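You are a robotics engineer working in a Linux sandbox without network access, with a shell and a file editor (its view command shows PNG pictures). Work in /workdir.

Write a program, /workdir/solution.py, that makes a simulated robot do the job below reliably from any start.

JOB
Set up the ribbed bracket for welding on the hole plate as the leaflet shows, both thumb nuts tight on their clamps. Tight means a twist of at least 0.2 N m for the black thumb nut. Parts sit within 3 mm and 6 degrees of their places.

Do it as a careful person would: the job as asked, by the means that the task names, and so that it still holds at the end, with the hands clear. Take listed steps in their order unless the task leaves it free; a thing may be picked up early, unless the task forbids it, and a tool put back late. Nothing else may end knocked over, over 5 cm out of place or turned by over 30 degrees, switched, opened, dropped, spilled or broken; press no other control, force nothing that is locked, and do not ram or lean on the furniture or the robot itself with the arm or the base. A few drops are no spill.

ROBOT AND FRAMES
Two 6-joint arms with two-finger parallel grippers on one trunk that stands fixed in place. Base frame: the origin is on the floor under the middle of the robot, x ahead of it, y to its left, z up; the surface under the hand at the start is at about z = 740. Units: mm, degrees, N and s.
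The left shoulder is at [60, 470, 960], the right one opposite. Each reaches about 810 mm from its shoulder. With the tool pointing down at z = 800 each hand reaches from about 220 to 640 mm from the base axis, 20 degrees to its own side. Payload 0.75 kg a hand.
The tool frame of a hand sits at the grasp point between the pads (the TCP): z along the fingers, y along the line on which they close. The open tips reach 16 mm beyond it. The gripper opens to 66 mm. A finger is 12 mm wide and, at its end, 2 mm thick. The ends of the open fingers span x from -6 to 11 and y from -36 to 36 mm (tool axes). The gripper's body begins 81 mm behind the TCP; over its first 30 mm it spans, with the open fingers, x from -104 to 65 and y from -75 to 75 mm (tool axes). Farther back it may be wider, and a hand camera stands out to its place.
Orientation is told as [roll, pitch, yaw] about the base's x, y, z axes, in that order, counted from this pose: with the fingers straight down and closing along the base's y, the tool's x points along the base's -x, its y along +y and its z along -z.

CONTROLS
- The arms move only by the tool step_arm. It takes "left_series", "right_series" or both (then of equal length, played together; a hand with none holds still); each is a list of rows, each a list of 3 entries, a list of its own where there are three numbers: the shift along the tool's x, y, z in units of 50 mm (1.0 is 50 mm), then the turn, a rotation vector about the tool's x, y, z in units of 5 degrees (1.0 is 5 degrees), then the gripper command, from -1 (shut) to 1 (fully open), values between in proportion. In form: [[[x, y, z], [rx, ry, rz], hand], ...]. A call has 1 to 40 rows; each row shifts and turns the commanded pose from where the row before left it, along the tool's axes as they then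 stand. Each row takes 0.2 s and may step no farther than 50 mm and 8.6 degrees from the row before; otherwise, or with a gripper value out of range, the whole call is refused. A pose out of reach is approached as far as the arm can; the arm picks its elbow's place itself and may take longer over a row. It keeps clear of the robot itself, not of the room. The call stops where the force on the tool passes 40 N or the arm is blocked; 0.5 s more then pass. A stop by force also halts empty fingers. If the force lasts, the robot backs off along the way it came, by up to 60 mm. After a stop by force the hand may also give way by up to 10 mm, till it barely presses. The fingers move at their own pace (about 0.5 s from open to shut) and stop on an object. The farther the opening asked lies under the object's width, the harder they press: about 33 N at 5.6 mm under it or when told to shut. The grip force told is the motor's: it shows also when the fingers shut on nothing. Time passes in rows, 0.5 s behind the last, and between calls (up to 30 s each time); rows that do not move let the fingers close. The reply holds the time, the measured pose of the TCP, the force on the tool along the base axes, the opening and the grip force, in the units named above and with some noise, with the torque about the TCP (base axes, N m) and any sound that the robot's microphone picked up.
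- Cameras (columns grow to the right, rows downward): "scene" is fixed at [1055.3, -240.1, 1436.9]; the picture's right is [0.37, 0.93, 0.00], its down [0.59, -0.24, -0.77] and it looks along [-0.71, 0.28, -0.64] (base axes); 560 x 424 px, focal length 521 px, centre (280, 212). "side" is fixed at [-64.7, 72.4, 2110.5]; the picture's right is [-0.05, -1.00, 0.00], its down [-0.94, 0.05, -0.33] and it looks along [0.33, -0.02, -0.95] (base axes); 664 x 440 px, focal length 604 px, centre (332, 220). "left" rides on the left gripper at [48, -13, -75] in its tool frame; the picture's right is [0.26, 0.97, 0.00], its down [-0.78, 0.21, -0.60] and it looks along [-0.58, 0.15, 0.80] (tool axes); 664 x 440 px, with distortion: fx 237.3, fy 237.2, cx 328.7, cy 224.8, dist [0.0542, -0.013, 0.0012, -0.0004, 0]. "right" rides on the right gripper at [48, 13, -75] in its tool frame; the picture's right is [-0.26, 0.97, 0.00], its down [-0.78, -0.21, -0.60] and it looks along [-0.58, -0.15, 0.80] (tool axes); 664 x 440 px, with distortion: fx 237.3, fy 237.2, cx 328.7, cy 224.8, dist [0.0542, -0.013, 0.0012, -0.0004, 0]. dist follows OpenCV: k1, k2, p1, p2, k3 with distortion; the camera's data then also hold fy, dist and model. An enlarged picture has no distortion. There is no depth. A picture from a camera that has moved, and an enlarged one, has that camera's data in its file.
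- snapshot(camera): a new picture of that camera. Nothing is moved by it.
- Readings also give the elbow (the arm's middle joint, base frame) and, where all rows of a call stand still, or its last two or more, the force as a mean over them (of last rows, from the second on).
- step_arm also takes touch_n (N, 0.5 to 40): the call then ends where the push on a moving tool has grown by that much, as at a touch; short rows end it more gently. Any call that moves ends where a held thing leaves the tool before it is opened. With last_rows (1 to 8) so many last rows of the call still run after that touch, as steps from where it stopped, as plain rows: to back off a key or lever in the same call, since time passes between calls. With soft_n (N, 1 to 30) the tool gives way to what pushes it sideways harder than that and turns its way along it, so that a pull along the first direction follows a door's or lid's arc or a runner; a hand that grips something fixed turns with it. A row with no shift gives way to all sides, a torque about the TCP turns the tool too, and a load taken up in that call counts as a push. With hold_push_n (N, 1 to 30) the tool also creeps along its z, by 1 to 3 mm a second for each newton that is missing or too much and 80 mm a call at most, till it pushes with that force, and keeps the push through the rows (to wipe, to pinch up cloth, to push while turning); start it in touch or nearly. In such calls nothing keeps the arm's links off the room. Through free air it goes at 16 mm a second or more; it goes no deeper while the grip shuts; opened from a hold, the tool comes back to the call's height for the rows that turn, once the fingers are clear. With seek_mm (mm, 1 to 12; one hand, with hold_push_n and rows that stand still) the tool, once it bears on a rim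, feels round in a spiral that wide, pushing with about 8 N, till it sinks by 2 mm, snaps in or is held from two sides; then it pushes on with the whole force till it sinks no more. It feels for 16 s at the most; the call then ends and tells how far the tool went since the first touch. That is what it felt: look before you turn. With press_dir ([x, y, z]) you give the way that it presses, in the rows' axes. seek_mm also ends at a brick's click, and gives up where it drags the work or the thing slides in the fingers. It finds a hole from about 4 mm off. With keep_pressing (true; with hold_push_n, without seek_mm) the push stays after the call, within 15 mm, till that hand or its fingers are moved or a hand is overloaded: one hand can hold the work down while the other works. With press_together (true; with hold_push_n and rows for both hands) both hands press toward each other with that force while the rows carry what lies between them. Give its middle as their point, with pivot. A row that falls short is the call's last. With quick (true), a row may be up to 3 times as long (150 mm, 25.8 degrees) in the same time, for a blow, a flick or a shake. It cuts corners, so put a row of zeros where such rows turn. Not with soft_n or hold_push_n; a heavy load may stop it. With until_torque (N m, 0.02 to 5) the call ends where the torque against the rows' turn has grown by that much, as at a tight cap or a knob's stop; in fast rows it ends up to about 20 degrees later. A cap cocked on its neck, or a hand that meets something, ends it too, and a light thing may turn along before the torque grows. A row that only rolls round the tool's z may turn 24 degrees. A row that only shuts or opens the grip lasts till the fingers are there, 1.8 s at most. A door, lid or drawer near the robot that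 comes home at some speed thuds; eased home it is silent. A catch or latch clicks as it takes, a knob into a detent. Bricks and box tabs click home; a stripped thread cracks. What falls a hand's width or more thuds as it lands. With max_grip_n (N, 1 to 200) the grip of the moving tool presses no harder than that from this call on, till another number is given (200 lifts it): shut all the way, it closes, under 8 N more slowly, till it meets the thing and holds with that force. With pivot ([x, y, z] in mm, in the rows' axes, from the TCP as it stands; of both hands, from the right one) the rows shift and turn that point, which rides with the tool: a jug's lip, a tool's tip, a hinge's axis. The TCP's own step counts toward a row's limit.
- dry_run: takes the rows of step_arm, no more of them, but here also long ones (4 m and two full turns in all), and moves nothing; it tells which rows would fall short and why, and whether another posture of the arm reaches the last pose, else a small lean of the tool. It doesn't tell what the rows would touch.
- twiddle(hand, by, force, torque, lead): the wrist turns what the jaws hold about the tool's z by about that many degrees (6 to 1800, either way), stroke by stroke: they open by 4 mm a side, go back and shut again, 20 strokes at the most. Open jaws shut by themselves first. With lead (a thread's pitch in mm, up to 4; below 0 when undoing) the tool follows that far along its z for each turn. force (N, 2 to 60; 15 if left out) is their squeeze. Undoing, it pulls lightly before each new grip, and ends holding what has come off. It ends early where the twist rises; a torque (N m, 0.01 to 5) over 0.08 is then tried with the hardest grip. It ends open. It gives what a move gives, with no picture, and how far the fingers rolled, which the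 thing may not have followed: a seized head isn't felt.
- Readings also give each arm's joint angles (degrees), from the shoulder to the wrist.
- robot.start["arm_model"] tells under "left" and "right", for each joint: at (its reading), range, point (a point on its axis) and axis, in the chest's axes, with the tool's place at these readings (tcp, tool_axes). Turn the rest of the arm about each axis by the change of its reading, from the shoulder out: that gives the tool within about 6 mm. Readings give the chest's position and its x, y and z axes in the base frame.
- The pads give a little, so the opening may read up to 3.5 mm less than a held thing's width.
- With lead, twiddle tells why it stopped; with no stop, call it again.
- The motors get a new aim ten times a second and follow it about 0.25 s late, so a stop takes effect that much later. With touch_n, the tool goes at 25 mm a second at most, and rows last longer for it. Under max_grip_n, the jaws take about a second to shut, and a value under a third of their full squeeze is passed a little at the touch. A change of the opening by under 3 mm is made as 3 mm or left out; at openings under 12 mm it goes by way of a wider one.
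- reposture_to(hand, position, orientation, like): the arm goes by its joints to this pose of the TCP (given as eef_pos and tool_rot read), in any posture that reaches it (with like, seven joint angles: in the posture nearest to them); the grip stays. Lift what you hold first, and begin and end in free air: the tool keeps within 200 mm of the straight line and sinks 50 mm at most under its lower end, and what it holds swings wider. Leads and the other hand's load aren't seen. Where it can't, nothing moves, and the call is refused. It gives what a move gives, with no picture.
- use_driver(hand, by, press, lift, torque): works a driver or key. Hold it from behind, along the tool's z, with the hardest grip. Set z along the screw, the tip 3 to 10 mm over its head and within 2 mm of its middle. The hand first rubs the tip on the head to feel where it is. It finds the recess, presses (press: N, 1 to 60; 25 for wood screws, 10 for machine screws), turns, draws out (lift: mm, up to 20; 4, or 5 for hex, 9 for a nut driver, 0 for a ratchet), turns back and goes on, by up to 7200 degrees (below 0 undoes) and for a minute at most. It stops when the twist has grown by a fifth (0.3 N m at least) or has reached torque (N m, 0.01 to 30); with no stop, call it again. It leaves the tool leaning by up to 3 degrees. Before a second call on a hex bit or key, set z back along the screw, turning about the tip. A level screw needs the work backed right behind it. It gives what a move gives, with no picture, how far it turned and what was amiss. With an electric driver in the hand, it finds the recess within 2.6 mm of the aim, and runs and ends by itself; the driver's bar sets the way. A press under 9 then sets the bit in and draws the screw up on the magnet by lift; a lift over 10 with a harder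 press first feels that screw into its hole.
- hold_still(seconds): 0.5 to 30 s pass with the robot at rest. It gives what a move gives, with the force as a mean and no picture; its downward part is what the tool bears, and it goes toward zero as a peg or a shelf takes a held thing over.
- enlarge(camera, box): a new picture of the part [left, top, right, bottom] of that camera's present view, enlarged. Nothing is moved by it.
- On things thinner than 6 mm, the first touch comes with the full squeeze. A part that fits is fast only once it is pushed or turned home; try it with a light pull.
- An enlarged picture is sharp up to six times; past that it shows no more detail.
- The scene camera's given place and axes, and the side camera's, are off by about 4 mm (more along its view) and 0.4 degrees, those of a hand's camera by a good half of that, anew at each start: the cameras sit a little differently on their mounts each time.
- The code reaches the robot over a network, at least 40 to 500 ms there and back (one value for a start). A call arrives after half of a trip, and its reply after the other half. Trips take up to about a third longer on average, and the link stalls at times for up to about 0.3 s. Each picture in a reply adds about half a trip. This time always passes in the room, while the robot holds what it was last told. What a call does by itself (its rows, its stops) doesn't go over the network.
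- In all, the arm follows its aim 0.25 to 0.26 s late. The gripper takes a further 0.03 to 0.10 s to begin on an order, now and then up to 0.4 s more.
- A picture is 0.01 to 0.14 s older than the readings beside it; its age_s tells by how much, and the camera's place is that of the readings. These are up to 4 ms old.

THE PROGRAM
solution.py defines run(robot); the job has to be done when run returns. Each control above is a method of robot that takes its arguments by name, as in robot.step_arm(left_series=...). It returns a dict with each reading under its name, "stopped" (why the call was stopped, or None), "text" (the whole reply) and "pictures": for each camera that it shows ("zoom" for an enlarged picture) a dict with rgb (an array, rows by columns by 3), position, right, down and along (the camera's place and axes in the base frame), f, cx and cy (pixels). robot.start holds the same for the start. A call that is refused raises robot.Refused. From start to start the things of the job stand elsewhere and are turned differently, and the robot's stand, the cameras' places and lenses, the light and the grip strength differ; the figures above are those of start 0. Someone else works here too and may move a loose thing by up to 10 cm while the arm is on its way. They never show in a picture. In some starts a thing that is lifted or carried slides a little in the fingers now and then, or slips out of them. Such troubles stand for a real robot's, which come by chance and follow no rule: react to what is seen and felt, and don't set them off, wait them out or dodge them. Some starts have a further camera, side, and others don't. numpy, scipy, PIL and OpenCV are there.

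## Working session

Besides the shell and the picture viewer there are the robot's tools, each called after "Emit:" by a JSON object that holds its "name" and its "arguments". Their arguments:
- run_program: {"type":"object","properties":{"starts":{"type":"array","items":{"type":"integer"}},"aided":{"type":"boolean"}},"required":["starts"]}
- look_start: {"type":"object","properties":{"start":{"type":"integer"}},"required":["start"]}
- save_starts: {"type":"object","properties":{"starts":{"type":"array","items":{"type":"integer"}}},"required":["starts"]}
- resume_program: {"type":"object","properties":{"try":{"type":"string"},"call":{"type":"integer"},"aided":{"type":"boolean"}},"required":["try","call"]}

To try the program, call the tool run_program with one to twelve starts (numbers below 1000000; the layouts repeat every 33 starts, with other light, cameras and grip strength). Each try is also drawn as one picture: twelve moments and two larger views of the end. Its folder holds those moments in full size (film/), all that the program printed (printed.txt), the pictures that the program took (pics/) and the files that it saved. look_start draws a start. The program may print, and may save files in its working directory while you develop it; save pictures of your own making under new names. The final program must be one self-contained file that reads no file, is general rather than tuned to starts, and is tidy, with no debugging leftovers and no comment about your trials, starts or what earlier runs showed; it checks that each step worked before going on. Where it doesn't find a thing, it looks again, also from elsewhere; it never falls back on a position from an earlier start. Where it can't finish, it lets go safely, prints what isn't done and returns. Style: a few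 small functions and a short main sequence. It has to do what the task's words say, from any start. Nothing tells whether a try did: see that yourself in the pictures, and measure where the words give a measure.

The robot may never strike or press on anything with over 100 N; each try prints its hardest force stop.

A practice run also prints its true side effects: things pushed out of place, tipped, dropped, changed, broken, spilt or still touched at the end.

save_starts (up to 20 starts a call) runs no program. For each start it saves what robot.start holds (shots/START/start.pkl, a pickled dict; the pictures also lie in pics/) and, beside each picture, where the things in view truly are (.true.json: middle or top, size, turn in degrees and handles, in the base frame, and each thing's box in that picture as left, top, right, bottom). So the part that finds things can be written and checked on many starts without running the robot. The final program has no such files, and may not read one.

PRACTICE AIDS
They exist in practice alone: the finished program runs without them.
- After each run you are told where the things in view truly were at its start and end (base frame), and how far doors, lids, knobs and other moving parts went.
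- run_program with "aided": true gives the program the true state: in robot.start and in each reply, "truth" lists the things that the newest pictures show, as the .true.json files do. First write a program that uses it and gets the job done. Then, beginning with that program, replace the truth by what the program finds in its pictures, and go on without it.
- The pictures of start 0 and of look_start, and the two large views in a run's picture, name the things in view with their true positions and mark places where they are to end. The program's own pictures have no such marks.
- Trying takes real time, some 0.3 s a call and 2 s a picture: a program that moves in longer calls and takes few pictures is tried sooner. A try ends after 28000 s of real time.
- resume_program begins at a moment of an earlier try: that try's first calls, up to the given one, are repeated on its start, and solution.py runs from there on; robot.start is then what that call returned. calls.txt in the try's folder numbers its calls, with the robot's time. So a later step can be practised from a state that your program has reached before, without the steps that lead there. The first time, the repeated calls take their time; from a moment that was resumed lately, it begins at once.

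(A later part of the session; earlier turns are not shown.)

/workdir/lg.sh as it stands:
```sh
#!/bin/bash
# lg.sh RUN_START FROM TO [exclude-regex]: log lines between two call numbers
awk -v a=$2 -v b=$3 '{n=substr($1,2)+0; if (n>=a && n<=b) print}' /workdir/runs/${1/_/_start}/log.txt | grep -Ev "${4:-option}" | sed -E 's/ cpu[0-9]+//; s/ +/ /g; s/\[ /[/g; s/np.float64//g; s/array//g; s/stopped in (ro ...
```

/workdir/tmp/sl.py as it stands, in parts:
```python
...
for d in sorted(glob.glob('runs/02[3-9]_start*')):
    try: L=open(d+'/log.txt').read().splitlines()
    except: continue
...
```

View /workdir/tmp/a.png

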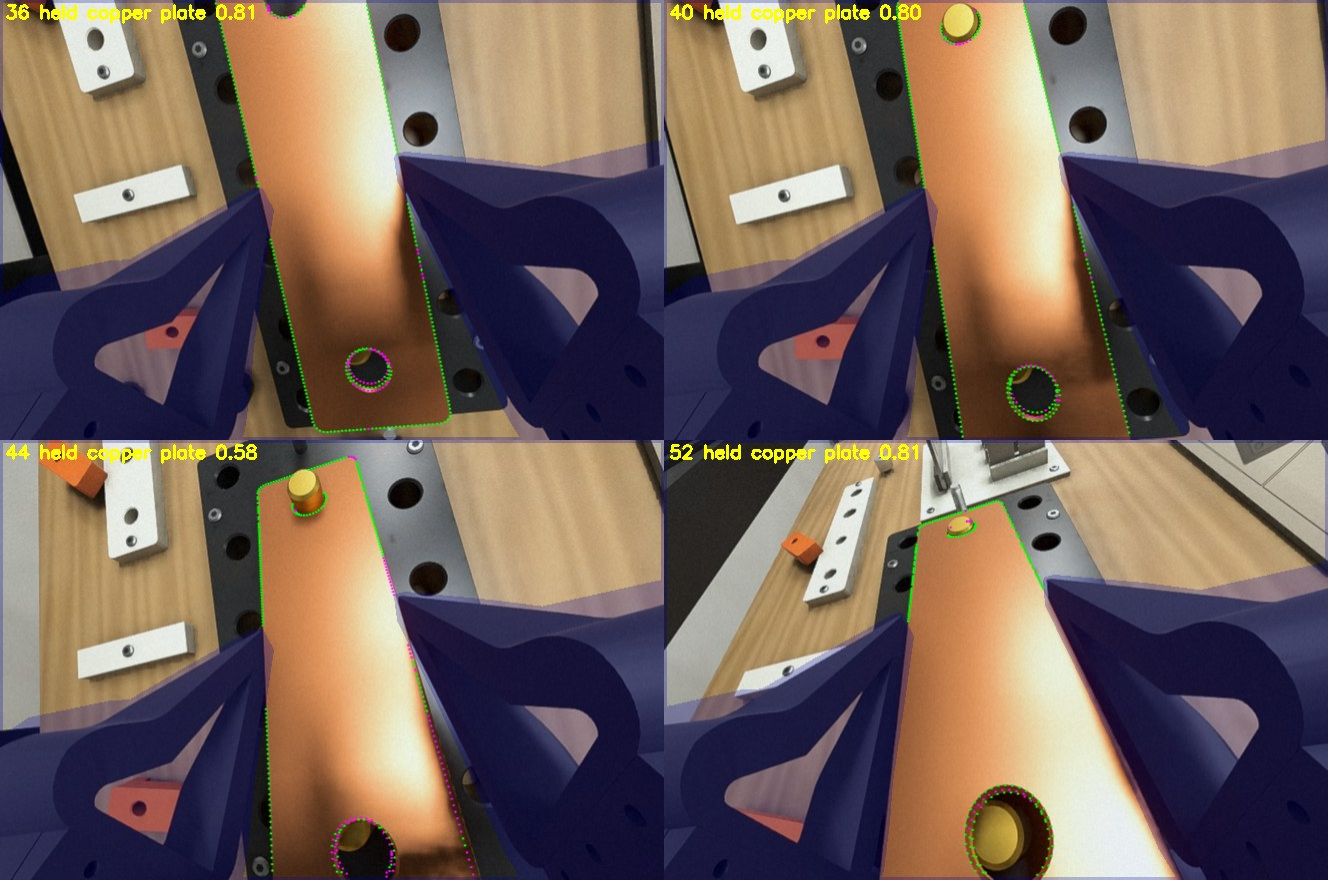

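```bash
cd /workdir && W=220 ./lg.sh 031_40 30 106 "option|settle|register" | head -90; cat tmp/drop.py
```

```text
[75 t141] found [('locating pin', [-92.0, 171.0, 1.0]), ('locating pin', [79.0, 134.0, 1.0]), ('copper plate', [-106.0, -310.0, -13.0]), ('foot plate', [-17.0, -281.0, -12.0]), ('strap clamp', [-187.0, 198.0, -11.0]), ('
[75 t141] CHECKPOINT locating pin call 75
[75 t141] plan locating pin 0.75 ('left', 'fit', ([0., 0., 40.]), 16, 20, 20)
[78 t179] close locating pin #16 score 0.81 n178 [0.71 -0.7 -0.32 -0.05 -0.1 0. ]
[82 t184] gripped left 15.00 16 [1.03 0.1 0.88 0.01 -0.04 0.21]
[84 t186] held locating pin #17 score 0.90 n118 [0.22 0.12 0.33 0.13 0.99 -0.01]
[84 t186] held locating pin #18 score 0.91 n118 [0.22 0.13 0.34 0.12 0.99 -0.01]
[84 t186] leg locating pin 0.42 fit
[85 t190] DROPPING locating pin [1.37 -76.23 49.48]
[86 t192] MISHAP the locating pin was let fall <[-3, -70, 21] y-4.0 t15> <[-91, 171, 1] y-149.0 t0>
[96 t208] plan locating pin 1.48 ('right', 'fit', ([0., 0., 40.]), 16, 30, 30)
[98 t216] close locating pin #19 score 0.25 n152 [0.67 1.12 -1.27 -0.04 -0.6 -0. ]
[98 t216] close locating pin #20 score 0.25 n154 [0.43 0.57 -0.72 -0.16 -0.54 -0. ]
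[98 t216] MISHAP the locating pin is not where it was seen <[-3, -70, 21] y-4.0 t15> <[-91, 171, 1] y-149.0 t0>
[106 t230] CHECKPOINT locating pin call 106
[106 t230] plan locating pin 0.00 ('left', 'fit', ([0., 0., 40.]), 16, 0, 0)


# practice only: lets parts fall on purpose, to exercise the recovery
MOST_FAILURES = 5
real_order, real_lift, real_survey, plain_bring = Arm.order, lift, survey, bring
DROP = dict(armed=None, done=set(), rng=None)
CHANCE = {"locating pin": .25, "copper plate": .25, "foot plate": .25, "strap clamp": .35, "thumb nut": .35, "web": .4, "rib": .55, "top plate": .6, "weld boss": .45}


def let_fall(arm):
    say("DROPPING", arm.part.kind.name, apply(arm.pose @ arm.hold, arm.part.kind.shape.middle))
    DROP["armed"] = None
    arm.robot.step_arm(**{arm.name + "_series": [[[0, 0, 0], [0, 0, 0], float(2 * min(max(arm.width + 6, 13), OPEN) / OPEN - 1)]]})
    part = arm.forget_part()
    part.lose()
    arm.in_step = False
    raise Mishap(f"the {part.kind.name} was let fall")


def order(arm, aims):
    if DROP["armed"] and arm.part and arm.load and len(aims) > 5:
        real_order(arm, aims[:max(1, int(len(aims) * DROP["armed"]))])
        let_fall(arm)
    real_order(arm, aims)


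Arm.order = order


def lift(cell, arm):
    if DROP["rng"] is None:
        DROP["rng"] = np.random.default_rng(int(abs(cell.robot.start["left_eef_pos"][0] * 10 + cell.robot.start["right_eef_pos"][1] * 1000)))
    rng, part, first = DROP["rng"], arm.part, id(arm.part) not in DROP["done"]
    DROP["done"].add(id(part))
    real_lift(cell, arm)
    if first and rng.random() < CHANCE[part.kind.name]:
        if rng.random() < 0.25:
            let_fall(arm)
        DROP["armed"] = rng.uniform(0.1, 1)


def survey(cell):
    if any(part.pose is not None for part in cell.parts) and DROP.get("surveys", 0) >= 2:
        return
    DROP["surveys"] = DROP.get("surveys", 0) + 1
    real_survey(cell)


def screw(cell, arm, place, degrees):
    part = arm.part
    real_screw(cell, arm, place, min(degrees, 200))
    part.tight = True
```

```bash
cd /workdir && for f in runs/0[0-2]*_start*/log.txt; do grep -H -E "slipped out" $f | grep MISHAP | sed -E 's/runs\///; s/\/log.txt//; s/ cpu[0-9]+//' | cut -c1-210; done; ls runs | wc -l; ls runs | cut -c1-3 | uniq -c | tr '\n' ' '
```

```text
024_start12:[392 t865] MISHAP the thumb nut slipped out of the fingers <[-83, 185, -17] y-169.0 t0> <[0, -125, 29] y17.0 t0>
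024_start12:[409 t898] MISHAP the thumb nut slipped out of the fingers <[-83, 185, -17] y-169.0 t0> <[0, -125, 29] y13.0 t0>
024_start12:[432 t952] MISHAP the thumb nut slipped out of the fingers <[-83, 185, -17] y-169.0 t0> <[0, -125, 29] y12.0 t0>
024_start12:[472 t1034] MISHAP the thumb nut slipped out of the fingers <[-83, 185, -17] y-169.0 t0> <[0, -125, 29] y9.0 t0>
024_start12:[488 t1066] MISHAP the thumb nut slipped out of the fingers <[-83, 185, -17] y-169.0 t0> <[0, -125, 29] y44.0 t0>
024_start17:[182 t354] MISHAP the strap clamp slipped out of the fingers <[0, -115, 11] y-90.0 t0> <[-38, 206, -9] y-3.0 t180>
024_start4:[87 t181] MISHAP the locating pin slipped out of the fingers <[-88, 252, 1] y-41.0 t1> <[0, -75, 1] y80.0 t0>
024_start4:[199 t361] MISHAP the strap clamp slipped out of the fingers <[-340, 191, -707] y29.0 t90> <[0, -116, 11] y-89.0 t0>
024_start6:[373 t798] MISHAP the thumb nut slipped out of the fingers <[0, 125, 29] y-46.0 t0> <[0, -125, 29] y25.0 t0>
024_start6:[398 t854] MISHAP the thumb nut slipped out of the fingers <[0, 125, 29] y-50.0 t0> <[0, -125, 29] y25.0 t0>
024_start6:[653 t1361] MISHAP the rib slipped out of the fingers <[58, 356, 5] y0.0 t0> <[58, 312, 5] y0.0 t0> <[-125, -15, 0] y-1.0 t180> <[0, -48, 34] y-180.0 t0>
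024_start8:[436 t874] MISHAP the thumb nut slipped out of the fingers <[0, -125, 29] y-98.0 t0> <[0, 125, 29] y-5.0 t0>
024_start8:[467 t949] MISHAP the thumb nut slipped out of the fingers <[0, -125, 29] y-98.0 t0> <[0, 125, 29] y-95.0 t0>
024_start8:[498 t1028] MISHAP the thumb nut slipped out of the fingers <[0, -125, 29] y-98.0 t0> <[0, 125, 29] y-98.0 t0>
024_start8:[529 t1102] MISHAP the thumb nut slipped out of the fingers <[0, -125, 29] y-98.0 t0> <[0, 125, 29] y-101.0 t0>
024_start8:[612 t1273] MISHAP the thumb nut slipped out of the fingers <[0, -125, 29] y-98.0 t0> <[0, 125, 29] y-106.0 t0>
024_start9:[109 t214] MISHAP the copper plate slipped out of the fingers <[-147, -280, -13] y-93.0 t0>
024_start9:[289 t581] MISHAP the thumb nut slipped out of the fingers <[-140, -50, -17] y98.0 t0> <[0, -125, 29] y134.0 t0>
025_start14:[671 t1280] MISHAP the rib slipped out of the fingers <[58, 356, 5] y0.0 t0> <[58, 312, 5] y0.0 t0> <[58, 268, 5] y0.0 t0> <[54, 224, 5] y0.0 t0>
026_start14:[265 t511] MISHAP the strap clamp slipped out of the fingers <[-131, -86, -18] y49.0 t11> <[0, -115, 11] y-90.0 t0>
026_start14:[331 t648] MISHAP the thumb nut slipped out of the fingers <[115, 186, -17] y68.0 t0> <[-58, -122, 8] y22.0 t180>
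026_start5:[211 t475] MISHAP the strap clamp slipped out of the fingers <[0, -116, 11] y-90.0 t0> <[-112, 95, -18] y-120.0 t11>
026_start5:[566 t1326] MISHAP the top plate slipped out of the fingers <[74, -200, -4] y-105.0 t7>
029_start22:[285 t556] MISHAP the strap clamp slipped out of the fingers 
029_start22:[774 t1487] MISHAP the weld boss slipped out of the fingers 
029_start25:[148 t301] MISHAP the copper plate slipped out of the fingers 
029_start25:[672 t1227] MISHAP the top plate slipped out of the fingers 
029_start28:[247 t622] MISHAP the copper plate slipped out of the fingers 
93
      1 010       1 011       3 012       2 013       1 014       1 015       2 016       1 017      10 018       1 019       2 020       4 021       4 022      12 023       8 024       9 025       9 026       1 027       1 028       9 029      10 031       1 mad 
```

```bash
cd /workdir && for s in 20 33 40 42 45 50 51 52 56 61; do echo "== $s"; grep -E "MISHAP|GAVE|SKIP|Trace|Error|DROPPING" runs/031_start$s/log.txt | sed -E 's/ cpu[0-9]+//; s/ +/ /g' | grep -E "rib|web" | cut -c1-200; done
```

```text
== 20
[384 t738] DROPPING web [ 0.74 -1.41 70.88]
[385 t739] MISHAP the web was let fall <[1, 0, 34] y-90.0 t1>
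[478 t903] DROPPING rib [ 58.62 311.64 38.9 ]
[479 t904] MISHAP the rib was let fall <[58, 356, 5] y0.0 t0> <[59, 311, 5] y0.0 t0> <[0, -16, 34] y0.0 t0> <[0, -48, 34] y180.0 t0>
== 33
[538 t1056] DROPPING web [16.85 99.93 82.99]
[539 t1057] MISHAP the web was let fall <[82, 111, -1] y27.0 t83>
[554 t1094] MISHAP the fingers missed the web <[86, 111, -3] y26.0 t83>
[562 t1111] MISHAP the fingers missed the web <[86, 111, -3] y26.0 t83>
[571 t1129] MISHAP the fingers missed the web <[86, 111, -3] y26.0 t83>
[580 t1141] MISHAP the fingers missed the web <[86, 111, -3] y26.0 t83>
[589 t1153] MISHAP the fingers missed the web <[86, 111, -3] y26.0 t83>
[589 t1153] GAVE UP a web could not be fitted: the fingers missed the web
== 40
[523 t969] DROPPING rib [ 11.32 -24.64 103.46]
[524 t970] MISHAP the rib was let fall <[58, 356, 5] y0.0 t0> <[58, 312, 5] y0.0 t0> <[58, 268, 5] y0.0 t0> <[136, -8, 2] y104.0 t90>
[583 t1109] MISHAP the rib is not where it was seen <[58, 356, 5] y0.0 t0> <[58, 312, 5] y0.0 t0> <[58, 268, 5] y0.0 t0> <[136, -8, 2] y101.0 t90>
[591 t1124] MISHAP a rib is not to be found <[58, 356, 5] y0.0 t0> <[58, 312, 5] y0.0 t0> <[58, 268, 5] y0.0 t0> <[136, -8, 2] y101.0 t90>
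[599 t1144] MISHAP a rib is not to be found <[58, 356, 5] y0.0 t0> <[58, 312, 5] y0.0 t0> <[58, 268, 5] y0.0 t0> <[136, -8, 2] y101.0 t90>
[607 t1163] MISHAP a rib is not to be found <[58, 356, 5] y0.0 t0> <[58, 312, 5] y0.0 t0> <[58, 268, 5] y0.0 t0> <[136, -8, 2] y101.0 t90>
[615 t1183] MISHAP a rib is not to be found <[58, 356, 5] y0.0 t0> <[58, 312, 5] y0.0 t0> <[58, 268, 5] y0.0 t0> <[136, -8, 2] y101.0 t90>
[615 t1183] SKIPPED a rib could not be fitted: a rib is not to be found
[627 t1206] DROPPING rib [ 59.77 265.81 43.01]
[628 t1208] MISHAP the rib was let fall <[58, 356, 5] y0.0 t0> <[58, 314, 5] y0.0 t7> <[62, 288, 2] y0.0 t70> <[136, -8, 2] y101.0 t90>
[715 t1316] MISHAP the rib is not to be seen in its place <[58, 356, 5] y0.0 t0> <[130, -23, 0] y-2.0 t180> <[62, 290, -5] y0.0 t90> <[139, -7, 2] y-69.0 t90>
[723 t1327] MISHAP a rib is not to be found <[58, 356, 5] y0.0 t0> <[130, -23, 0] y-2.0 t180> <[62, 290, -5] y0.0 t90> <[139, -7, 2] y-69.0 t90>
[731 t1344] MISHAP a rib is not to be found <[58, 356, 5] y0.0 t0> <[130, -23, 0] y-2.0 t180> <[62, 290, -5] y0.0 t90> <[139, -7, 2] y-69.0 t90>
[739 t1362] MISHAP a rib is not to be found <[58, 356, 5] y0.0 t0> <[130, -23, 0] y-2.0 t180> <[62, 290, -5] y0.0 t90> <[139, -7, 2] y-69.0 t90>
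[747 t1380] MISHAP a rib is not to be found <[58, 356, 5] y0.0 t0> <[130, -23, 0] y-2.0 t180> <[62, 290, -5] y0.0 t90> <[139, -7, 2] y-69.0 t90>
[747 t1380] SKIPPED a rib could not be fitted: a rib is not to be found
[759 t1403] MISHAP the fingers missed the rib <[58, 356, 5] y0.0 t0> <[130, -23, 0] y-2.0 t180> <[62, 288, -5] y0.0 t90> <[139, -7, 2] y-69.0 t90>
[763 t1408] MISHAP the rib is not where it was seen <[58, 356, 5] y0.0 t0> <[130, -23, 0] y-2.0 t180> <[62, 288, -5] y0.0 t90> <[139, -7, 2] y-69.0 t90>
[779 t1445] MISHAP the rib slipped out of the fingers <[58, 356, 5] y0.0 t0> <[130, -23, 0] y-2.0 t180> <[68, 287, -5] y-1.0 t90> <[139, -7, 2] y-69.0 t90>
[868 t1574] MISHAP the rib is not to be seen in its place <[58, 356, 5] y0.0 t0> <[130, -23, 0] y-2.0 t180> <[62, 19, 27] y77.0 t90> <[139, -7, 2] y-69.0 t90>
[878 t1602] MISHAP the rib is not where it was seen <[58, 356, 5] y0.0 t0> <[130, -23, 0] y-2.0 t180> <[62, 19, 27] y77.0 t90> <[139, -7, 2] y-69.0 t90>
[886 t1617] MISHAP a rib is not to be found <[58, 356, 5] y0.0 t0> <[130, -23, 0] y-2.0 t180> <[62, 19, 27] y77.0 t90> <[139, -7, 2] y-69.0 t90>
[886 t1617] SKIPPED a rib could not be fitted: a rib is not to be found
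[894 t1636] MISHAP the fingers missed the rib <[58, 356, 5] y0.0 t0> <[130, -23, 0] y-2.0 t180> <[62, 19, 27] y77.0 t90> <[139, -7, 2] y-69.0 t90>
[902 t1646] MISHAP the fingers missed the rib <[58, 356, 5] y0.0 t0> <[130, -23, 0] y-2.0 t180> <[62, 19, 27] y77.0 t90> <[139, -7, 2] y-69.0 t90>
[910 t1661] MISHAP the fingers missed the rib <[58, 356, 5] y0.0 t0> <[130, -23, 0] y-2.0 t180> <[62, 19, 27] y77.0 t90> <[139, -7, 2] y-69.0 t90>
[919 t1673] MISHAP the fingers missed the rib <[58, 356, 5] y0.0 t0> <[130, -23, 0] y-2.0 t180> <[62, 19, 27] y77.0 t90> <[139, -7, 2] y-69.0 t90>
[927 t1683] MISHAP the fingers missed the rib <[58, 356, 5] y0.0 t0> <[130, -23, 0] y-2.0 t180> <[62, 19, 27] y77.0 t90> <[139, -7, 2] y-69.0 t90>
[935 t1698] MISHAP the fingers missed the rib <[58, 356, 5] y0.0 t0> <[130, -23, 0] y-2.0 t180> <[62, 19, 27] y77.0 t90> <[139, -7, 2] y-69.0 t90>
[935 t1698] SKIPPED a rib could not be fitted: the fingers missed the rib
== 42
[392 t881] DROPPING rib [ 57.38 203.74 43.16]
[393 t883] MISHAP the rib was let fall <[58, 356, 5] y0.0 t0> <[58, 312, 5] y0.0 t0> <[58, 268, 5] y0.0 t0> <[60, 202, 5] y-11.0 t1>
[485 t1088] DROPPING rib [ 2.19 52.34 103.49]
[486 t1089] MISHAP the rib was let fall <[0, 50, 56] y179.0 t37> <[0, 17, 34] y180.0 t0> <[0, -15, 34] y180.0 t0> <[0, -48, 34] y180.0 t0>
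== 45
== 50
[364 t757] DROPPING rib [ 53.88 44.62 105.42]
[365 t758] MISHAP the rib was let fall <[58, 356, 5] y0.0 t0> <[58, 312, 5] y0.0 t0> <[58, 268, 5] y0.0 t0> <[136, 45, 2] y-99.0 t90>
[376 t787] MISHAP the rib is not where it was seen <[58, 356, 5] y0.0 t0> <[58, 312, 5] y0.0 t0> <[58, 268, 5] y0.0 t0> <[136, 45, 2] y-107.0 t90>
[386 t815] MISHAP the rib is not where it was seen <[58, 356, 5] y0.0 t0> <[58, 312, 5] y0.0 t0> <[58, 268, 5] y0.0 t0> <[136, 45, 2] y-107.0 t90>
[396 t842] MISHAP the rib is not where it was seen <[58, 356, 5] y0.0 t0> <[58, 312, 5] y0.0 t0> <[58, 268, 5] y0.0 t0> <[136, 45, 2] y-107.0 t90>
[406 t869] MISHAP the rib is not where it was seen <[58, 356, 5] y0.0 t0> <[58, 312, 5] y0.0 t0> <[58, 268, 5] y0.0 t0> <[136, 45, 2] y-107.0 t90>
[422 t910] MISHAP the fingers missed the rib <[58, 356, 5] y0.0 t0> <[58, 312, 5] y0.0 t0> <[58, 268, 5] y0.0 t0> <[136, 45, 2] y-107.0 t90>
[422 t910] SKIPPED a rib could not be fitted: the fingers missed the rib
[430 t922] MISHAP the fingers missed the rib <[58, 356, 5] y0.0 t0> <[58, 312, 5] y0.0 t0> <[58, 268, 5] y0.0 t0> <[136, 45, 2] y-107.0 t90>
[442 t940] MISHAP the fingers missed the rib <[58, 356, 5] y0.0 t0> <[58, 312, 5] y0.0 t0> <[58, 268, 5] y0.0 t0> <[136, 45, 2] y-107.0 t90>
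[446 t950] MISHAP the rib is not where it was seen <[58, 356, 5] y0.0 t0> <[58, 312, 5] y0.0 t0> <[58, 268, 5] y0.0 t0> <[136, 45, 2] y-107.0 t90>
[460 t991] MISHAP the fingers missed the rib <[58, 356, 5] y0.0 t0> <[58, 312, 5] y0.0 t0> <[58, 268, 5] y0.0 t0> <[136, 45, 2] y-107.0 t90>
[468 t1009] MISHAP the fingers missed the rib <[58, 356, 5] y0.0 t0> <[58, 312, 5] y0.0 t0> <[58, 268, 5] y0.0 t0> <[136, 45, 2] y-107.0 t90>
[472 t1016] MISHAP the rib is not where it was seen <[58, 356, 5] y0.0 t0> <[58, 312, 5] y0.0 t0> <[58, 268, 5] y0.0 t0> <[136, 45, 2] y-107.0 t90>
[472 t1016] SKIPPED a rib could not be fitted: the rib is not where it was seen
[482 t1036] DROPPING rib [ 49.3 179.86 60.64]
[483 t1037] MISHAP the rib was let fall <[58, 356, 5] y0.0 t0> <[58, 312, 5] y0.0 t0> <[84, 183, -5] y-105.0 t89> <[136, 45, 2] y-107.0 t90>
[546 t1163] MISHAP the fingers missed the rib <[58, 356, 5] y0.0 t0> <[58, 312, 5] y0.0 t0> <[0, 16, 34] y-180.0 t0> <[136, 45, 2] y-107.0 t90>
[560 t1182] MISHAP the fingers missed the rib <[58, 356, 5] y0.0 t0> <[58, 312, 5] y0.0 t0> <[0, 16, 34] y-180.0 t0> <[136, 45, 2] y-107.0 t90>
[571 t1198] MISHAP the fingers missed the rib <[58, 356, 5] y0.0 t0> <[58, 312, 5] y0.0 t0> <[0, 16, 34] y-180.0 t0> <[136, 45, 2] y-107.0 t90>
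[584 t1221] MISHAP the fingers missed the rib <[58, 356, 5] y0.0 t0> <[58, 312, 5] y0.0 t0> <[0, 16, 34] y-180.0 t0> <[136, 45, 2] y-107.0 t90>
[588 t1228] MISHAP the rib is not where it was seen <[58, 356, 5] y0.0 t0> <[58, 312, 5] y0.0 t0> <[0, 16, 34] y-180.0 t0> <[136, 45, 2] y-107.0 t90>
[598 t1258] MISHAP the rib is not where it was seen <[58, 356, 5] y0.0 t0> <[58, 312, 5] y0.0 t0> <[0, 16, 34] y-180.0 t0> <[136, 45, 2] y-107.0 t90>
[598 t1258] SKIPPED a rib could not be fitted: the rib is not where it was seen
== 51
[505 t933] DROPPING rib [33.41 25.97 99.34]
[506 t934] MISHAP the rib was let fall <[58, 356, 5] y0.0 t0> <[58, 312, 5] y0.0 t0> <[58, 268, 5] y0.0 t0> <[64, 11, 2] y-122.0 t91>
[566 t1086] MISHAP the rib is not where it was seen <[58, 356, 5] y0.0 t0> <[58, 312, 5] y0.0 t0> <[58, 268, 5] y0.0 t0> <[64, 11, 2] y-122.0 t90>
[627 t1212] DROPPING rib [ 57.31 268.02 40.42]
[628 t1213] MISHAP the rib was let fall <[58, 356, 5] y0.0 t0> <[58, 312, 5] y0.0 t0> <[58, 269, 5] y0.0 t0> <[0, -48, 34] y0.0 t0>
[691 t1329] DROPPING rib [ 34.31 111.86 99.87]
[692 t1330] MISHAP the rib was let fall <[19, 174, -6] y150.0 t95> <[1, 16, 34] y-180.0 t0> <[1, -16, 34] y180.0 t0> <[1, -48, 34] y0.0 t0>
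== 52
[443 t952] DROPPING rib [-13.64 187.25 72.52]
[444 t955] MISHAP the rib was let fall <[58, 356, 5] y0.0 t0> <[58, 312, 5] y0.0 t0> <[58, 268, 5] y0.0 t0> <[14, 194, -13] y96.0 t88>
[515 t1117] DROPPING rib [-110.77 127.43 48.84]
[516 t1118] MISHAP the rib was let fall <[58, 356, 5] y0.0 t0> <[58, 312, 5] y0.0 t0> <[-94, 155, -16] y-100.0 t78> <[0, -49, 34] y180.0 t0>
[566 t1216] DROPPING rib [ 62.11 305.09 65.57]
[567 t1218] MISHAP the rib was let fall <[58, 356, 5] y0.0 t0> <[65, 281, -7] y0.0 t64> <[1, -17, 34] y0.0 t0> <[1, -49, 34] y180.0 t0>
[576 t1233] MISHAP no hand can take the rib <[58, 356, 5] y0.0 t0> <[65, 281, -7] y0.0 t64> <[1, -17, 34] y0.0 t0> <[1, -49, 34] y180.0 t0>
[586 t1269] MISHAP the rib is not where it was seen <[58, 356, 5] y0.0 t0> <[65, 281, -7] y0.0 t64> <[1, -17, 34] y0.0 t0> <[1, -49, 34] y180.0 t0>
[600 t1306] MISHAP the fingers missed the rib <[58, 356, 5] y0.0 t0> <[65, 281, -7] y0.0 t64> <[1, -17, 34] y0.0 t0> <[1, -49, 34] y180.0 t0>
[604 t1318] MISHAP the rib is not where it was seen <[58, 356, 5] y0.0 t0> <[65, 281, -7] y0.0 t64> <[1, -17, 34] y0.0 t0> <[1, -49, 34] y180.0 t0>
[614 t1350] MISHAP the rib is not where it was seen <[58, 356, 5] y0.0 t0> <[65, 281, -7] y0.0 t64> <[1, -17, 34] y0.0 t0> <[1, -49, 34] y180.0 t0>
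[614 t1350] SKIPPED a rib could not be fitted: the rib is not where it was seen
[624 t1374] DROPPING rib [ 5.95 53.69 104.83]
[625 t1376] MISHAP the rib was let fall <[151, 49, 11] y-1.0 t55> <[65, 281, -7] y0.0 t64> <[1, -17, 34] y0.0 t0> <[1, -49, 34] y180.0 t0>
[641 t1425] MISHAP the rib is not where it was seen <[126, 49, 2] y122.0 t90> <[65, 281, -7] y0.0 t64> <[1, -17, 34] y0.0 t0> <[1, -49, 34] y180.0 t0>
[656 t1470] MISHAP the rib is not where it was seen <[126, 49, 2] y122.0 t90> <[65, 281, -7] y0.0 t64> <[1, -17, 34] y0.0 t0> <[1, -49, 34] y180.0 t0>
[709 t1628] MISHAP the rib is not where it was seen <[126, 49, 2] y122.0 t90> <[65, 281, -7] y0.0 t64> <[1, -17, 34] y0.0 t0> <[1, -49, 34] y180.0 t0>
[717 t1646] MISHAP a rib is not to be found <[126, 49, 2] y122.0 t90> <[65, 281, -7] y0.0 t64> <[1, -17, 34] y0.0 t0> <[1, -49, 34] y180.0 t0>
[731 t1692] MISHAP the rib is not where it was seen <[126, 49, 2] y122.0 t90> <[65, 281, -7] y0.0 t64> <[1, -17, 34] y0.0 t0> <[1, -49, 34] y180.0 t0>
[731 t1692] SKIPPED a rib could not be fitted: the rib is not where it was seen
== 56
[385 t807] DROPPING web [18.81 76.71 80.13]
[386 t808] MISHAP the web was let fall <[19, 85, 36] y-90.0 t6>
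[395 t822] MISHAP a web is not to be found <[19, 85, 36] y-90.0 t6>
[403 t843] MISHAP a web is not to be found <[19, 85, 36] y-90.0 t6>
[411 t866] MISHAP a web is not to be found <[19, 85, 36] y-90.0 t6>
[419 t887] MISHAP a web is not to be found <[19, 85, 36] y-90.0 t6>
[427 t908] MISHAP a web is not to be found <[19, 85, 36] y-90.0 t6>
[427 t908] GAVE UP a web could not be fitted: a web is not to be found
== 61
[359 t714] DROPPING rib [ 62.18 223.97 39.62]
[360 t716] MISHAP the rib was let fall <[58, 356, 5] y0.0 t0> <[58, 312, 5] y0.0 t0> <[58, 268, 5] y0.0 t0> <[60, 223, 5] y0.0 t0>
[435 t843] DROPPING rib [ 58.27 311.65 40.05]
[436 t844] MISHAP the rib was let fall <[58, 356, 5] y0.0 t0> <[53, 290, 1] y-5.0 t75> <[1, -16, 34] y0.0 t0> <[1, -48, 34] y0.0 t0>
[481 t930] DROPPING rib [ 61.07 320.05 51.02]
[482 t931] MISHAP the rib was let fall <[80, 327, 22] y-19.0 t48> <[1, 16, 34] y0.0 t0> <[0, -16, 34] y0.0 t0> <[0, -48, 34] y0.0 t0>
[500 t972] MISHAP the fingers do not get down to the rib <[86, 337, 10] y-31.0 t71> <[1, 16, 34] y0.0 t0> <[0, -16, 34] y0.0 t0> <[0, -48, 34] y0.0 t0>
[507 t983] MISHAP the rib is not where it was seen <[116, 326, -20] y0.0 t90> <[1, 16, 34] y0.0 t0> <[0, -16, 34] y0.0 t0> <[0, -48, 34] y0.0 t0>
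```

```bash
cd /workdir && grep -H "STOPPED" runs/02[4-9]_start*/log.txt runs/03*_start*/log.txt | sed -E 's/runs\///; s/\/log.txt//; s/ cpu[0-9]+//' | sed -E 's/stopped in row ([0-9]+) \((left|right) hand\): the force on the tool passed its limit at/r\1 \2/; s/\(the readings.*//' | awk '{print}' | cut -c1-130 | awk '{c[$NF" "$(NF-1)]++} END{for(k in c) print c[k], k}' | sort -rn | head -30;  grep -H "STOPPED" runs/02[4-9]_start*/log.txt runs/03*_start*/log.txt | sed -E 's/runs\///; s/\/log.txt//; s/ cpu[0-9]+//' | grep -v "at 40 N" | cut -c1-200
```

```text
149 N 40
18 the now
5 th now
3 m the
1 t now
1 me the
1 N 80
1 N 51
1 N 48
1 N 47
024_start12:[392 t865] STOPPED step_arm stopped in row 40 (right hand): the held thing left the tool; the commanded pose is now the measured one
024_start12:[409 t898] STOPPED step_arm stopped in row 20 (right hand): the held thing left the tool; the commanded pose is now the measured one
024_start12:[432 t952] STOPPED step_arm stopped in row 39 (right hand): the held thing left the tool; the commanded pose is now the measured one
024_start12:[488 t1066] STOPPED step_arm stopped in row 20 (right hand): the held thing left the tool; the commanded pose is now the measured one
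024_start17:[182 t354] STOPPED step_arm stopped in row 10 (left hand): the held thing left the tool; the commanded pose is now the measured one
024_start4:[87 t181] STOPPED step_arm stopped in row 4 (left hand): the held thing left the tool; the commanded pose is now the measured one
024_start4:[199 t361] STOPPED step_arm stopped in row 6 (left hand): the held thing left the tool; the commanded pose is now the measured one
024_start6:[374 t799] STOPPED step_arm stopped in row 1 (left hand): the held thing left the tool; the commanded pose is now the measured one
024_start6:[653 t1361] STOPPED step_arm stopped in row 7 (left hand): the held thing left the tool; the commanded pose is now the measured one
024_start8:[436 t874] STOPPED step_arm stopped in row 21 (left hand): the held thing left the tool; the commanded pose is now the measured one
024_start8:[467 t949] STOPPED step_arm stopped in row 18 (left hand): the held thing left the tool; the commanded pose is now the measured one
024_start8:[498 t1028] STOPPED step_arm stopped in row 40 (left hand): the held thing left the tool; the commanded pose is now the measured one
024_start8:[612 t1273] STOPPED step_arm stopped in row 18 (left hand): the held thing left the tool; the commanded pose is now the measured one
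024_start9:[109 t214] STOPPED step_arm stopped in row 5 (right hand): the held thing left the tool; the commanded pose is now the measured one
024_start9:[289 t581] STOPPED step_arm stopped in row 18 (right hand): the held thing left the tool; the commanded pose is now the measured one
025_start14:[671 t1280] STOPPED step_arm stopped in row 7 (left hand): the held thing left the tool; the commanded pose is now the measured one
026_start14:[265 t511] STOPPED step_arm stopped in row 4 (left hand): the held thing left the tool; the commanded pose is now the measured one
026_start14:[331 t648] STOPPED step_arm stopped in row 13 (right hand): the held thing left the tool; the commanded pose is now the measured one
026_start5:[211 t475] STOPPED step_arm stopped in row 7 (left hand): the held thing left the tool; the commanded pose is now the measured one
026_start5:[566 t1326] STOPPED step_arm stopped in row 9 (right hand): the held thing left the tool; the commanded pose is now the measured one
029_start22:[285 t556] STOPPED step_arm stopped in row 7 (left hand): the held thing left the tool; the commanded pose is now the measured one
029_start22:[774 t1487] STOPPED step_arm stopped in row 7 (left hand): the held thing left the tool; the commanded pose is now the measured one
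029_start25:[148 t301] STOPPED step_arm stopped in row 6 (right hand): the held thing left the tool; the commanded pose is now the measured one
029_start25:[672 t1227] STOPPED step_arm stopped in row 4 (right hand): the held thing left the tool; the commanded pose is now the measured one
029_start28:[247 t622] STOPPED step_arm stopped in row 2 (right hand): the held thing left the tool; the commanded pose is now the measured one
031_start33:[264 t548] STOPPED step_arm stopped in row 20 (left hand): the held thing left the tool; the commanded pose is now the measured one
031_start40:[156 t310] STOPPED step_arm stopped in row 4 (right hand): the force on the tool passed its limit at 48 N (the readings are from after the stop); the commanded pose is now the measured one
031_start40:[158 t312] STOPPED step_arm stopped in row 4 (right hand): the force on the tool passed its limit at 51 N (the readings are from after the stop); the commanded pose is now the measured one
031_start40:[162 t317] STOPPED step_arm stopped in row 3 (right hand): the force on the tool passed its limit at 80 N (the readings are from after the stop); the commanded pose is now the measured one
031_start40:[163 t318] STOPPED step_arm stopped in row 4 (right hand): the force on the tool passed its limit at 47 N (the readings are from after the stop); the commanded pose is now the measured one
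031_start40:[779 t1445] STOPPED step_arm stopped in row 3 (left hand): the held thing left the tool; the commanded pose is now the measured one
031_start52:[267 t579] STOPPED step_arm stopped in row 3 (right hand): the held thing left the tool; the commanded pose is now the measured one
```

```bash
cd /workdir && cat src/z_debug.py; cat tmp/s1.py tmp/s2.py; ls runs/031_start40 runs/031_start50
```

```text
# ================================================================ development only
import os, pickle, time, traceback
cv2.setNumThreads(1)
LOG, TRACE, DEV = [], [], dict(n=0, robot=None, draw=True)


def say(*a):
    r = DEV["robot"]
    text = " ".join(np.array2string(np.asarray(x), precision=2, suppress_small=True, max_line_width=200).replace("\n", "") if isinstance(x, np.ndarray)
                    else f"{x:.2f}" if isinstance(x, float) else str(x) for x in a)
    with open("log.txt", "a") as f:
        f.write(f"[{r.calls if r else 0} t{r.t if r else 0:.0f} cpu{time.process_time():.0f}] {text}\n")


def overlay(view, bodies, others=()):
    im = view.rgb[:, :, ::-1].copy()
    im[view.clear == 0] = im[view.clear == 0] * 0.75 + np.array([40, 0, 0])
    state = RANDOM.bit_generator.state
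    pts, px, n = visible_edges(view, bodies, others, 900)
    RANDOM.bit_generator.state = state
    if len(px):
        o, s = view.nearest_edges(px, n, 2.0)
        for p, oo, ss in zip(px, o, s):
            cv2.circle(im, tuple((p * 16).astype(int)), 9, (0, 255, 0) if ss > .3 and abs(oo) < .8 else (255, 0, 255), -1, cv2.LINE_AA, 4)
    return im


def note(what, *a):
    if len(a) > 2 and isinstance(a[1], Fit):
        name, found, view, bodies, *others = a
        DEV["n"] += 1
        say(what, name, f"#{DEV['n']} score {found.score:.2f} n{found.count}", found.spread @ found.step)
        if DEV["draw"]:
            im = overlay(view, [(s, found.motion @ p) for s, p in bodies], others[0] if others else ())
            cv2.putText(im, f"{DEV['n']} {what} {name} {found.score:.2f}", (5, 18), 0, .6, (0, 255, 255), 2)
            os.makedirs("ov", exist_ok=True)
            cv2.imwrite(f"ov/{DEV['n']:03d}.jpg", im, [cv2.IMWRITE_JPEG_QUALITY, 88])
    else:
        say(what, *a)


def trace(arm, before, path, free):
    TRACE.append(dict(arm=arm.name, before=before, path=path, free=free, q=arm.q, load=arm.load, trim=arm.trim.copy(),
                      force=arm.force, t=DEV["robot"].t))


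def truth(kind):
    r = DEV["robot"]
    key = kind.name.split()[0 if "plate" in kind.name else -1]
    return " ".join(f"<{np.subtract(t['centre'], r.origin).round().astype(int).tolist()} y{t.get('yaw')} t{t.get('tilt')}>" for t in r.truth or [] if key in t["name"])


import ctypes, fcntl
LIBC, real_identify = ctypes.CDLL("libc.so.6"), identify


def identify(*a):
    while not DEV.get("lock") and DEV["robot"]:
        for k in range(3):
            f = open(f"/tmp/slot{k}", "w")
            try:
                fcntl.flock(f, fcntl.LOCK_EX | fcntl.LOCK_NB)
                DEV["lock"] = f
                break
            except OSError:
                f.close()
        else:
            LIBC.malloc_trim(0)
            import select
            select.select([], [], [], 1.0)
    return real_identify(*a)


MOST_FAILURES = 7
real_prepare, real_install, RealCell = prepare, install, Cell


def Cell(robot):
    return restore(robot) if resuming(robot) else RealCell(robot)


def install(cell, kind, place):
    if not any(part.kind is kind and part.place is not None and np.allclose(part.place, place) for part in cell.parts):
        checkpoint(cell, kind.name)
        try:
            real_install(cell, kind, place)
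        except Mishap as mishap:
            if kind not in (NUT, RIB, BOSS, CLAMP) or not DEV.get("go on", True):
                raise
            say("SKIPPED", mishap)
            print("SKIPPED", mishap)
            recover(cell, True)
            for part in cell.parts:
                part.failures = 0
                if part.kind is kind and part.place is None and part.pose is not None and engaged(part, place):
                    part.place = place
        if resuming(cell.robot):
            raise Mishap("the resumed step is over")


real_screw = screw


def screw(cell, arm, place, degrees):
    real_screw(cell, arm, place, degrees)
    if resuming(cell.robot):
        raise EOFError("resumed step over")


def prepare(cell):
    if not resuming(cell.robot):
        real_prepare(cell)


class Recorder:
    """Passes calls on and keeps the replies, so that a try can be replayed without the robot."""

    def __init__(self, robot, calls=0):
        self.inner, self.start, self.Refused, self.calls, self.t, self.truth = robot, robot.start, robot.Refused, calls, 0, None
        self.file, self.origin = open("replies.pkl", "wb"), np.zeros(3)
        self.keep("start", {}, robot.start)

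    def keep(self, name, args, reply):
        slim = dict(reply)
        slim["pictures"] = {k: dict(p, rgb=cv2.imencode(".png", p["rgb"], [cv2.IMWRITE_PNG_COMPRESSION, 1])[1]) for k, p in reply.get("pictures", {}).items()}
        pickle.dump((name, args, slim), self.file)
        self.file.flush()
        self.t = reply.get("t", self.t)
        self.truth = reply.get("truth") or self.truth
        for t in self.truth or []:
            if "web" in t["name"] and not self.origin.any():
                self.origin = np.r_[np.add(t["centre"][:2], (20, -290)), 765]

    def __getattr__(self, name):
        def call(**args):
            if DEV.get("lock"):
                DEV.pop("lock").close()
            LIBC.malloc_trim(0)
            reply = getattr(self.inner, name)(**args)
            self.calls += 1
            self.keep(name, args, reply)
            if reply.get("stopped"):
                say("STOPPED", name, reply["stopped"])
            for line in reply.get("text", "").splitlines():
                if "sound" in line or "heard" in line or "out of reach" in line:
                    say("SOUND", line)
            return reply
        return call


def develop(body):
    def run(robot):
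        DEV["robot"] = robot = Recorder(robot)
        try:
            body(robot)
        except Exception:
            say(traceback.format_exc())
            print(traceback.format_exc()[-600:])
        pickle.dump(TRACE, open("trace.pkl", "wb"))
        say("end")
    return run


ARM_STATE = "base command hold first_hold errors covariance trim opening load checked_at in_step mount told_mount".split()


def checkpoint(cell, label):
    r = DEV["robot"]
    kinds = {k.name: k for k, _ in LEAFLET}
    state = dict(t=r.t, pos=cell.arms[0].reading[:3, 3] + cell.arms[1].reading[:3, 3], lenses=cell.robot.start["pictures"],
                 arms=[dict({k: getattr(a, k) for k in ARM_STATE}, part=a.part and cell.parts.index(a.part),
                            grasp=a.grasp and dict(a.grasp.__dict__)) for a in cell.arms],
                 parts=[(p.pose, p.place, p.failures, p.tight) for p in cell.parts], label=label, last=[p.last_pose for p in cell.parts], origin=r.origin)
    state["lenses"] = {k: dict(p, rgb=np.zeros(p["rgb"].shape[:2] + (0,))) for k, p in state["lenses"].items()}
    pickle.dump(state, open(f"state_{r.t:.1f}.pkl", "wb"))
    say("CHECKPOINT", label, "call", r.calls)
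    pickle.dump(TRACE, open("trace.pkl", "wb"))


def resuming(robot):
    return robot.start["t"] > 1


def restore(robot):
    import glob
    where = np.add(robot.start["left_eef_pos"], robot.start["right_eef_pos"])
    files = [f for f in glob.glob("/workdir/runs/*/state_*.pkl") if abs(float(f.split("state_")[1][:-4]) - robot.start["t"]) < 3]
    states = [pickle.load(open(f, "rb")) for f in sorted(files, key=lambda f: -os.path.getmtime(f))]
    state = min(states, key=lambda s: round(norm(s["pos"] - where), 1))
    say("RESUMED", state["label"], state["t"], robot.start["t"], norm(state["pos"] - where))
    robot.start = dict(robot.start, pictures=state["lenses"])
    cell = RealCell(robot)
    for p, (p.pose, p.place, p.failures, p.tight) in zip(cell.parts, state["parts"]):
        pass
    for arm, s in zip(cell.arms, state["arms"]):
        arm.__dict__.update(s)
        arm.part = None if s["part"] is None else cell.parts[s["part"]]
        if s["grasp"]:
            arm.grasp = copy.copy(PIN.grasps[0])
            arm.grasp.__dict__.update(s["grasp"])
    for p, last in zip(cell.parts, state.get("last", [])):
        p.last_pose = last
    DEV["state"], robot.origin = state, state["origin"]
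    return cell
exec(open('/workdir/tmp/f2.py').read())
def mkview(v):
    V=View(v['pic'],v['pose']); V.clear=v['clear']; return V
def load(n,call):
    cell,_,T=setup(n); d=pickle.load(open(rdir(n)+f'/search{call}.pkl','rb'))
    for p,(p.pose,p.place,p.last_pose) in zip(cell.parts,d['parts']): pass
    for k,a in enumerate(cell.arms): a.base,a.errors=d['bases'][k],d['errors'][k]
    return cell,[mkview(v) for v in d['views']],[k for k,_ in LEAFLET if k.name==d['kind']][0],d
if __name__=='__main__' and len(sys.argv)>1 and sys.argv[1]=='show':
    ims=[v.rgb for a in sys.argv[2:] for v in load(a.split(':')[0],int(a.split(':')[1]))[1][:3]]
    cv2.imwrite('/workdir/tmp/a.png',np.hstack([np.vstack(ims[i:i+3]) for i in range(0,len(ims),3)])[...,::-1])
exec(open('/workdir/tmp/s1.py').read())
ims=[]
for a in sys.argv[1:]:
    n,call=a.split(':'); cell,V,kind,d=load(n,int(call))
    part=[p for p in cell.parts if p.kind is kind and p.pose is None][0]
    for apart,least in PASSES[1:]:
        opts=[]; t0=time.process_time()
        def note(w,name,*a): opts.append(a)
        identify(cell,kind,V,d['area'],apart,least,d['hints'])
        print(a,apart,f'{time.process_time()-t0:.1f}s',*[f'{o[0]:.2f} {o[1].round()} {o[2].round(2)} |' for o in opts[:4]])
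        if part.pose is not None: break
    if part.pose is not None: ims+=[overlay(v,[part.body]) for v in V if shows(v,kind,part.pose)][:3]
while len(ims)%3: ims.append(ims[0]*0)
if ims: cv2.imwrite('/workdir/tmp/a.png',np.vstack([np.hstack(ims[i:i+3]) for i in range(0,len(ims),3)]))
runs/031_start40:
calls.txt
film
film.png
log.txt
ov
pics
printed.txt
replies.pkl
solution.py
state_1191.3.pkl
state_1388.6.pkl
state_141.0.pkl
state_1625.8.pkl
state_1700.8.pkl
state_1757.6.pkl
state_1821.3.pkl
state_230.1.pkl
state_264.2.pkl
state_378.4.pkl
state_410.5.pkl
state_451.0.pkl
state_797.0.pkl
state_852.0.pkl
state_914.9.pkl
state_950.1.pkl
trace.pkl

runs/031_start50:
calls.txt
film
film.png
log.txt
ov
pics
printed.txt
replies.pkl
solution.py
state_1019.5.pkl
state_1139.8.pkl
state_1261.8.pkl
state_1339.3.pkl
state_1382.7.pkl
state_165.4.pkl
state_311.6.pkl
state_351.1.pkl
state_391.8.pkl
state_427.2.pkl
state_465.0.pkl
state_505.4.pkl
state_576.8.pkl
state_690.0.pkl
state_732.2.pkl
state_913.2.pkl
trace.pkl
```

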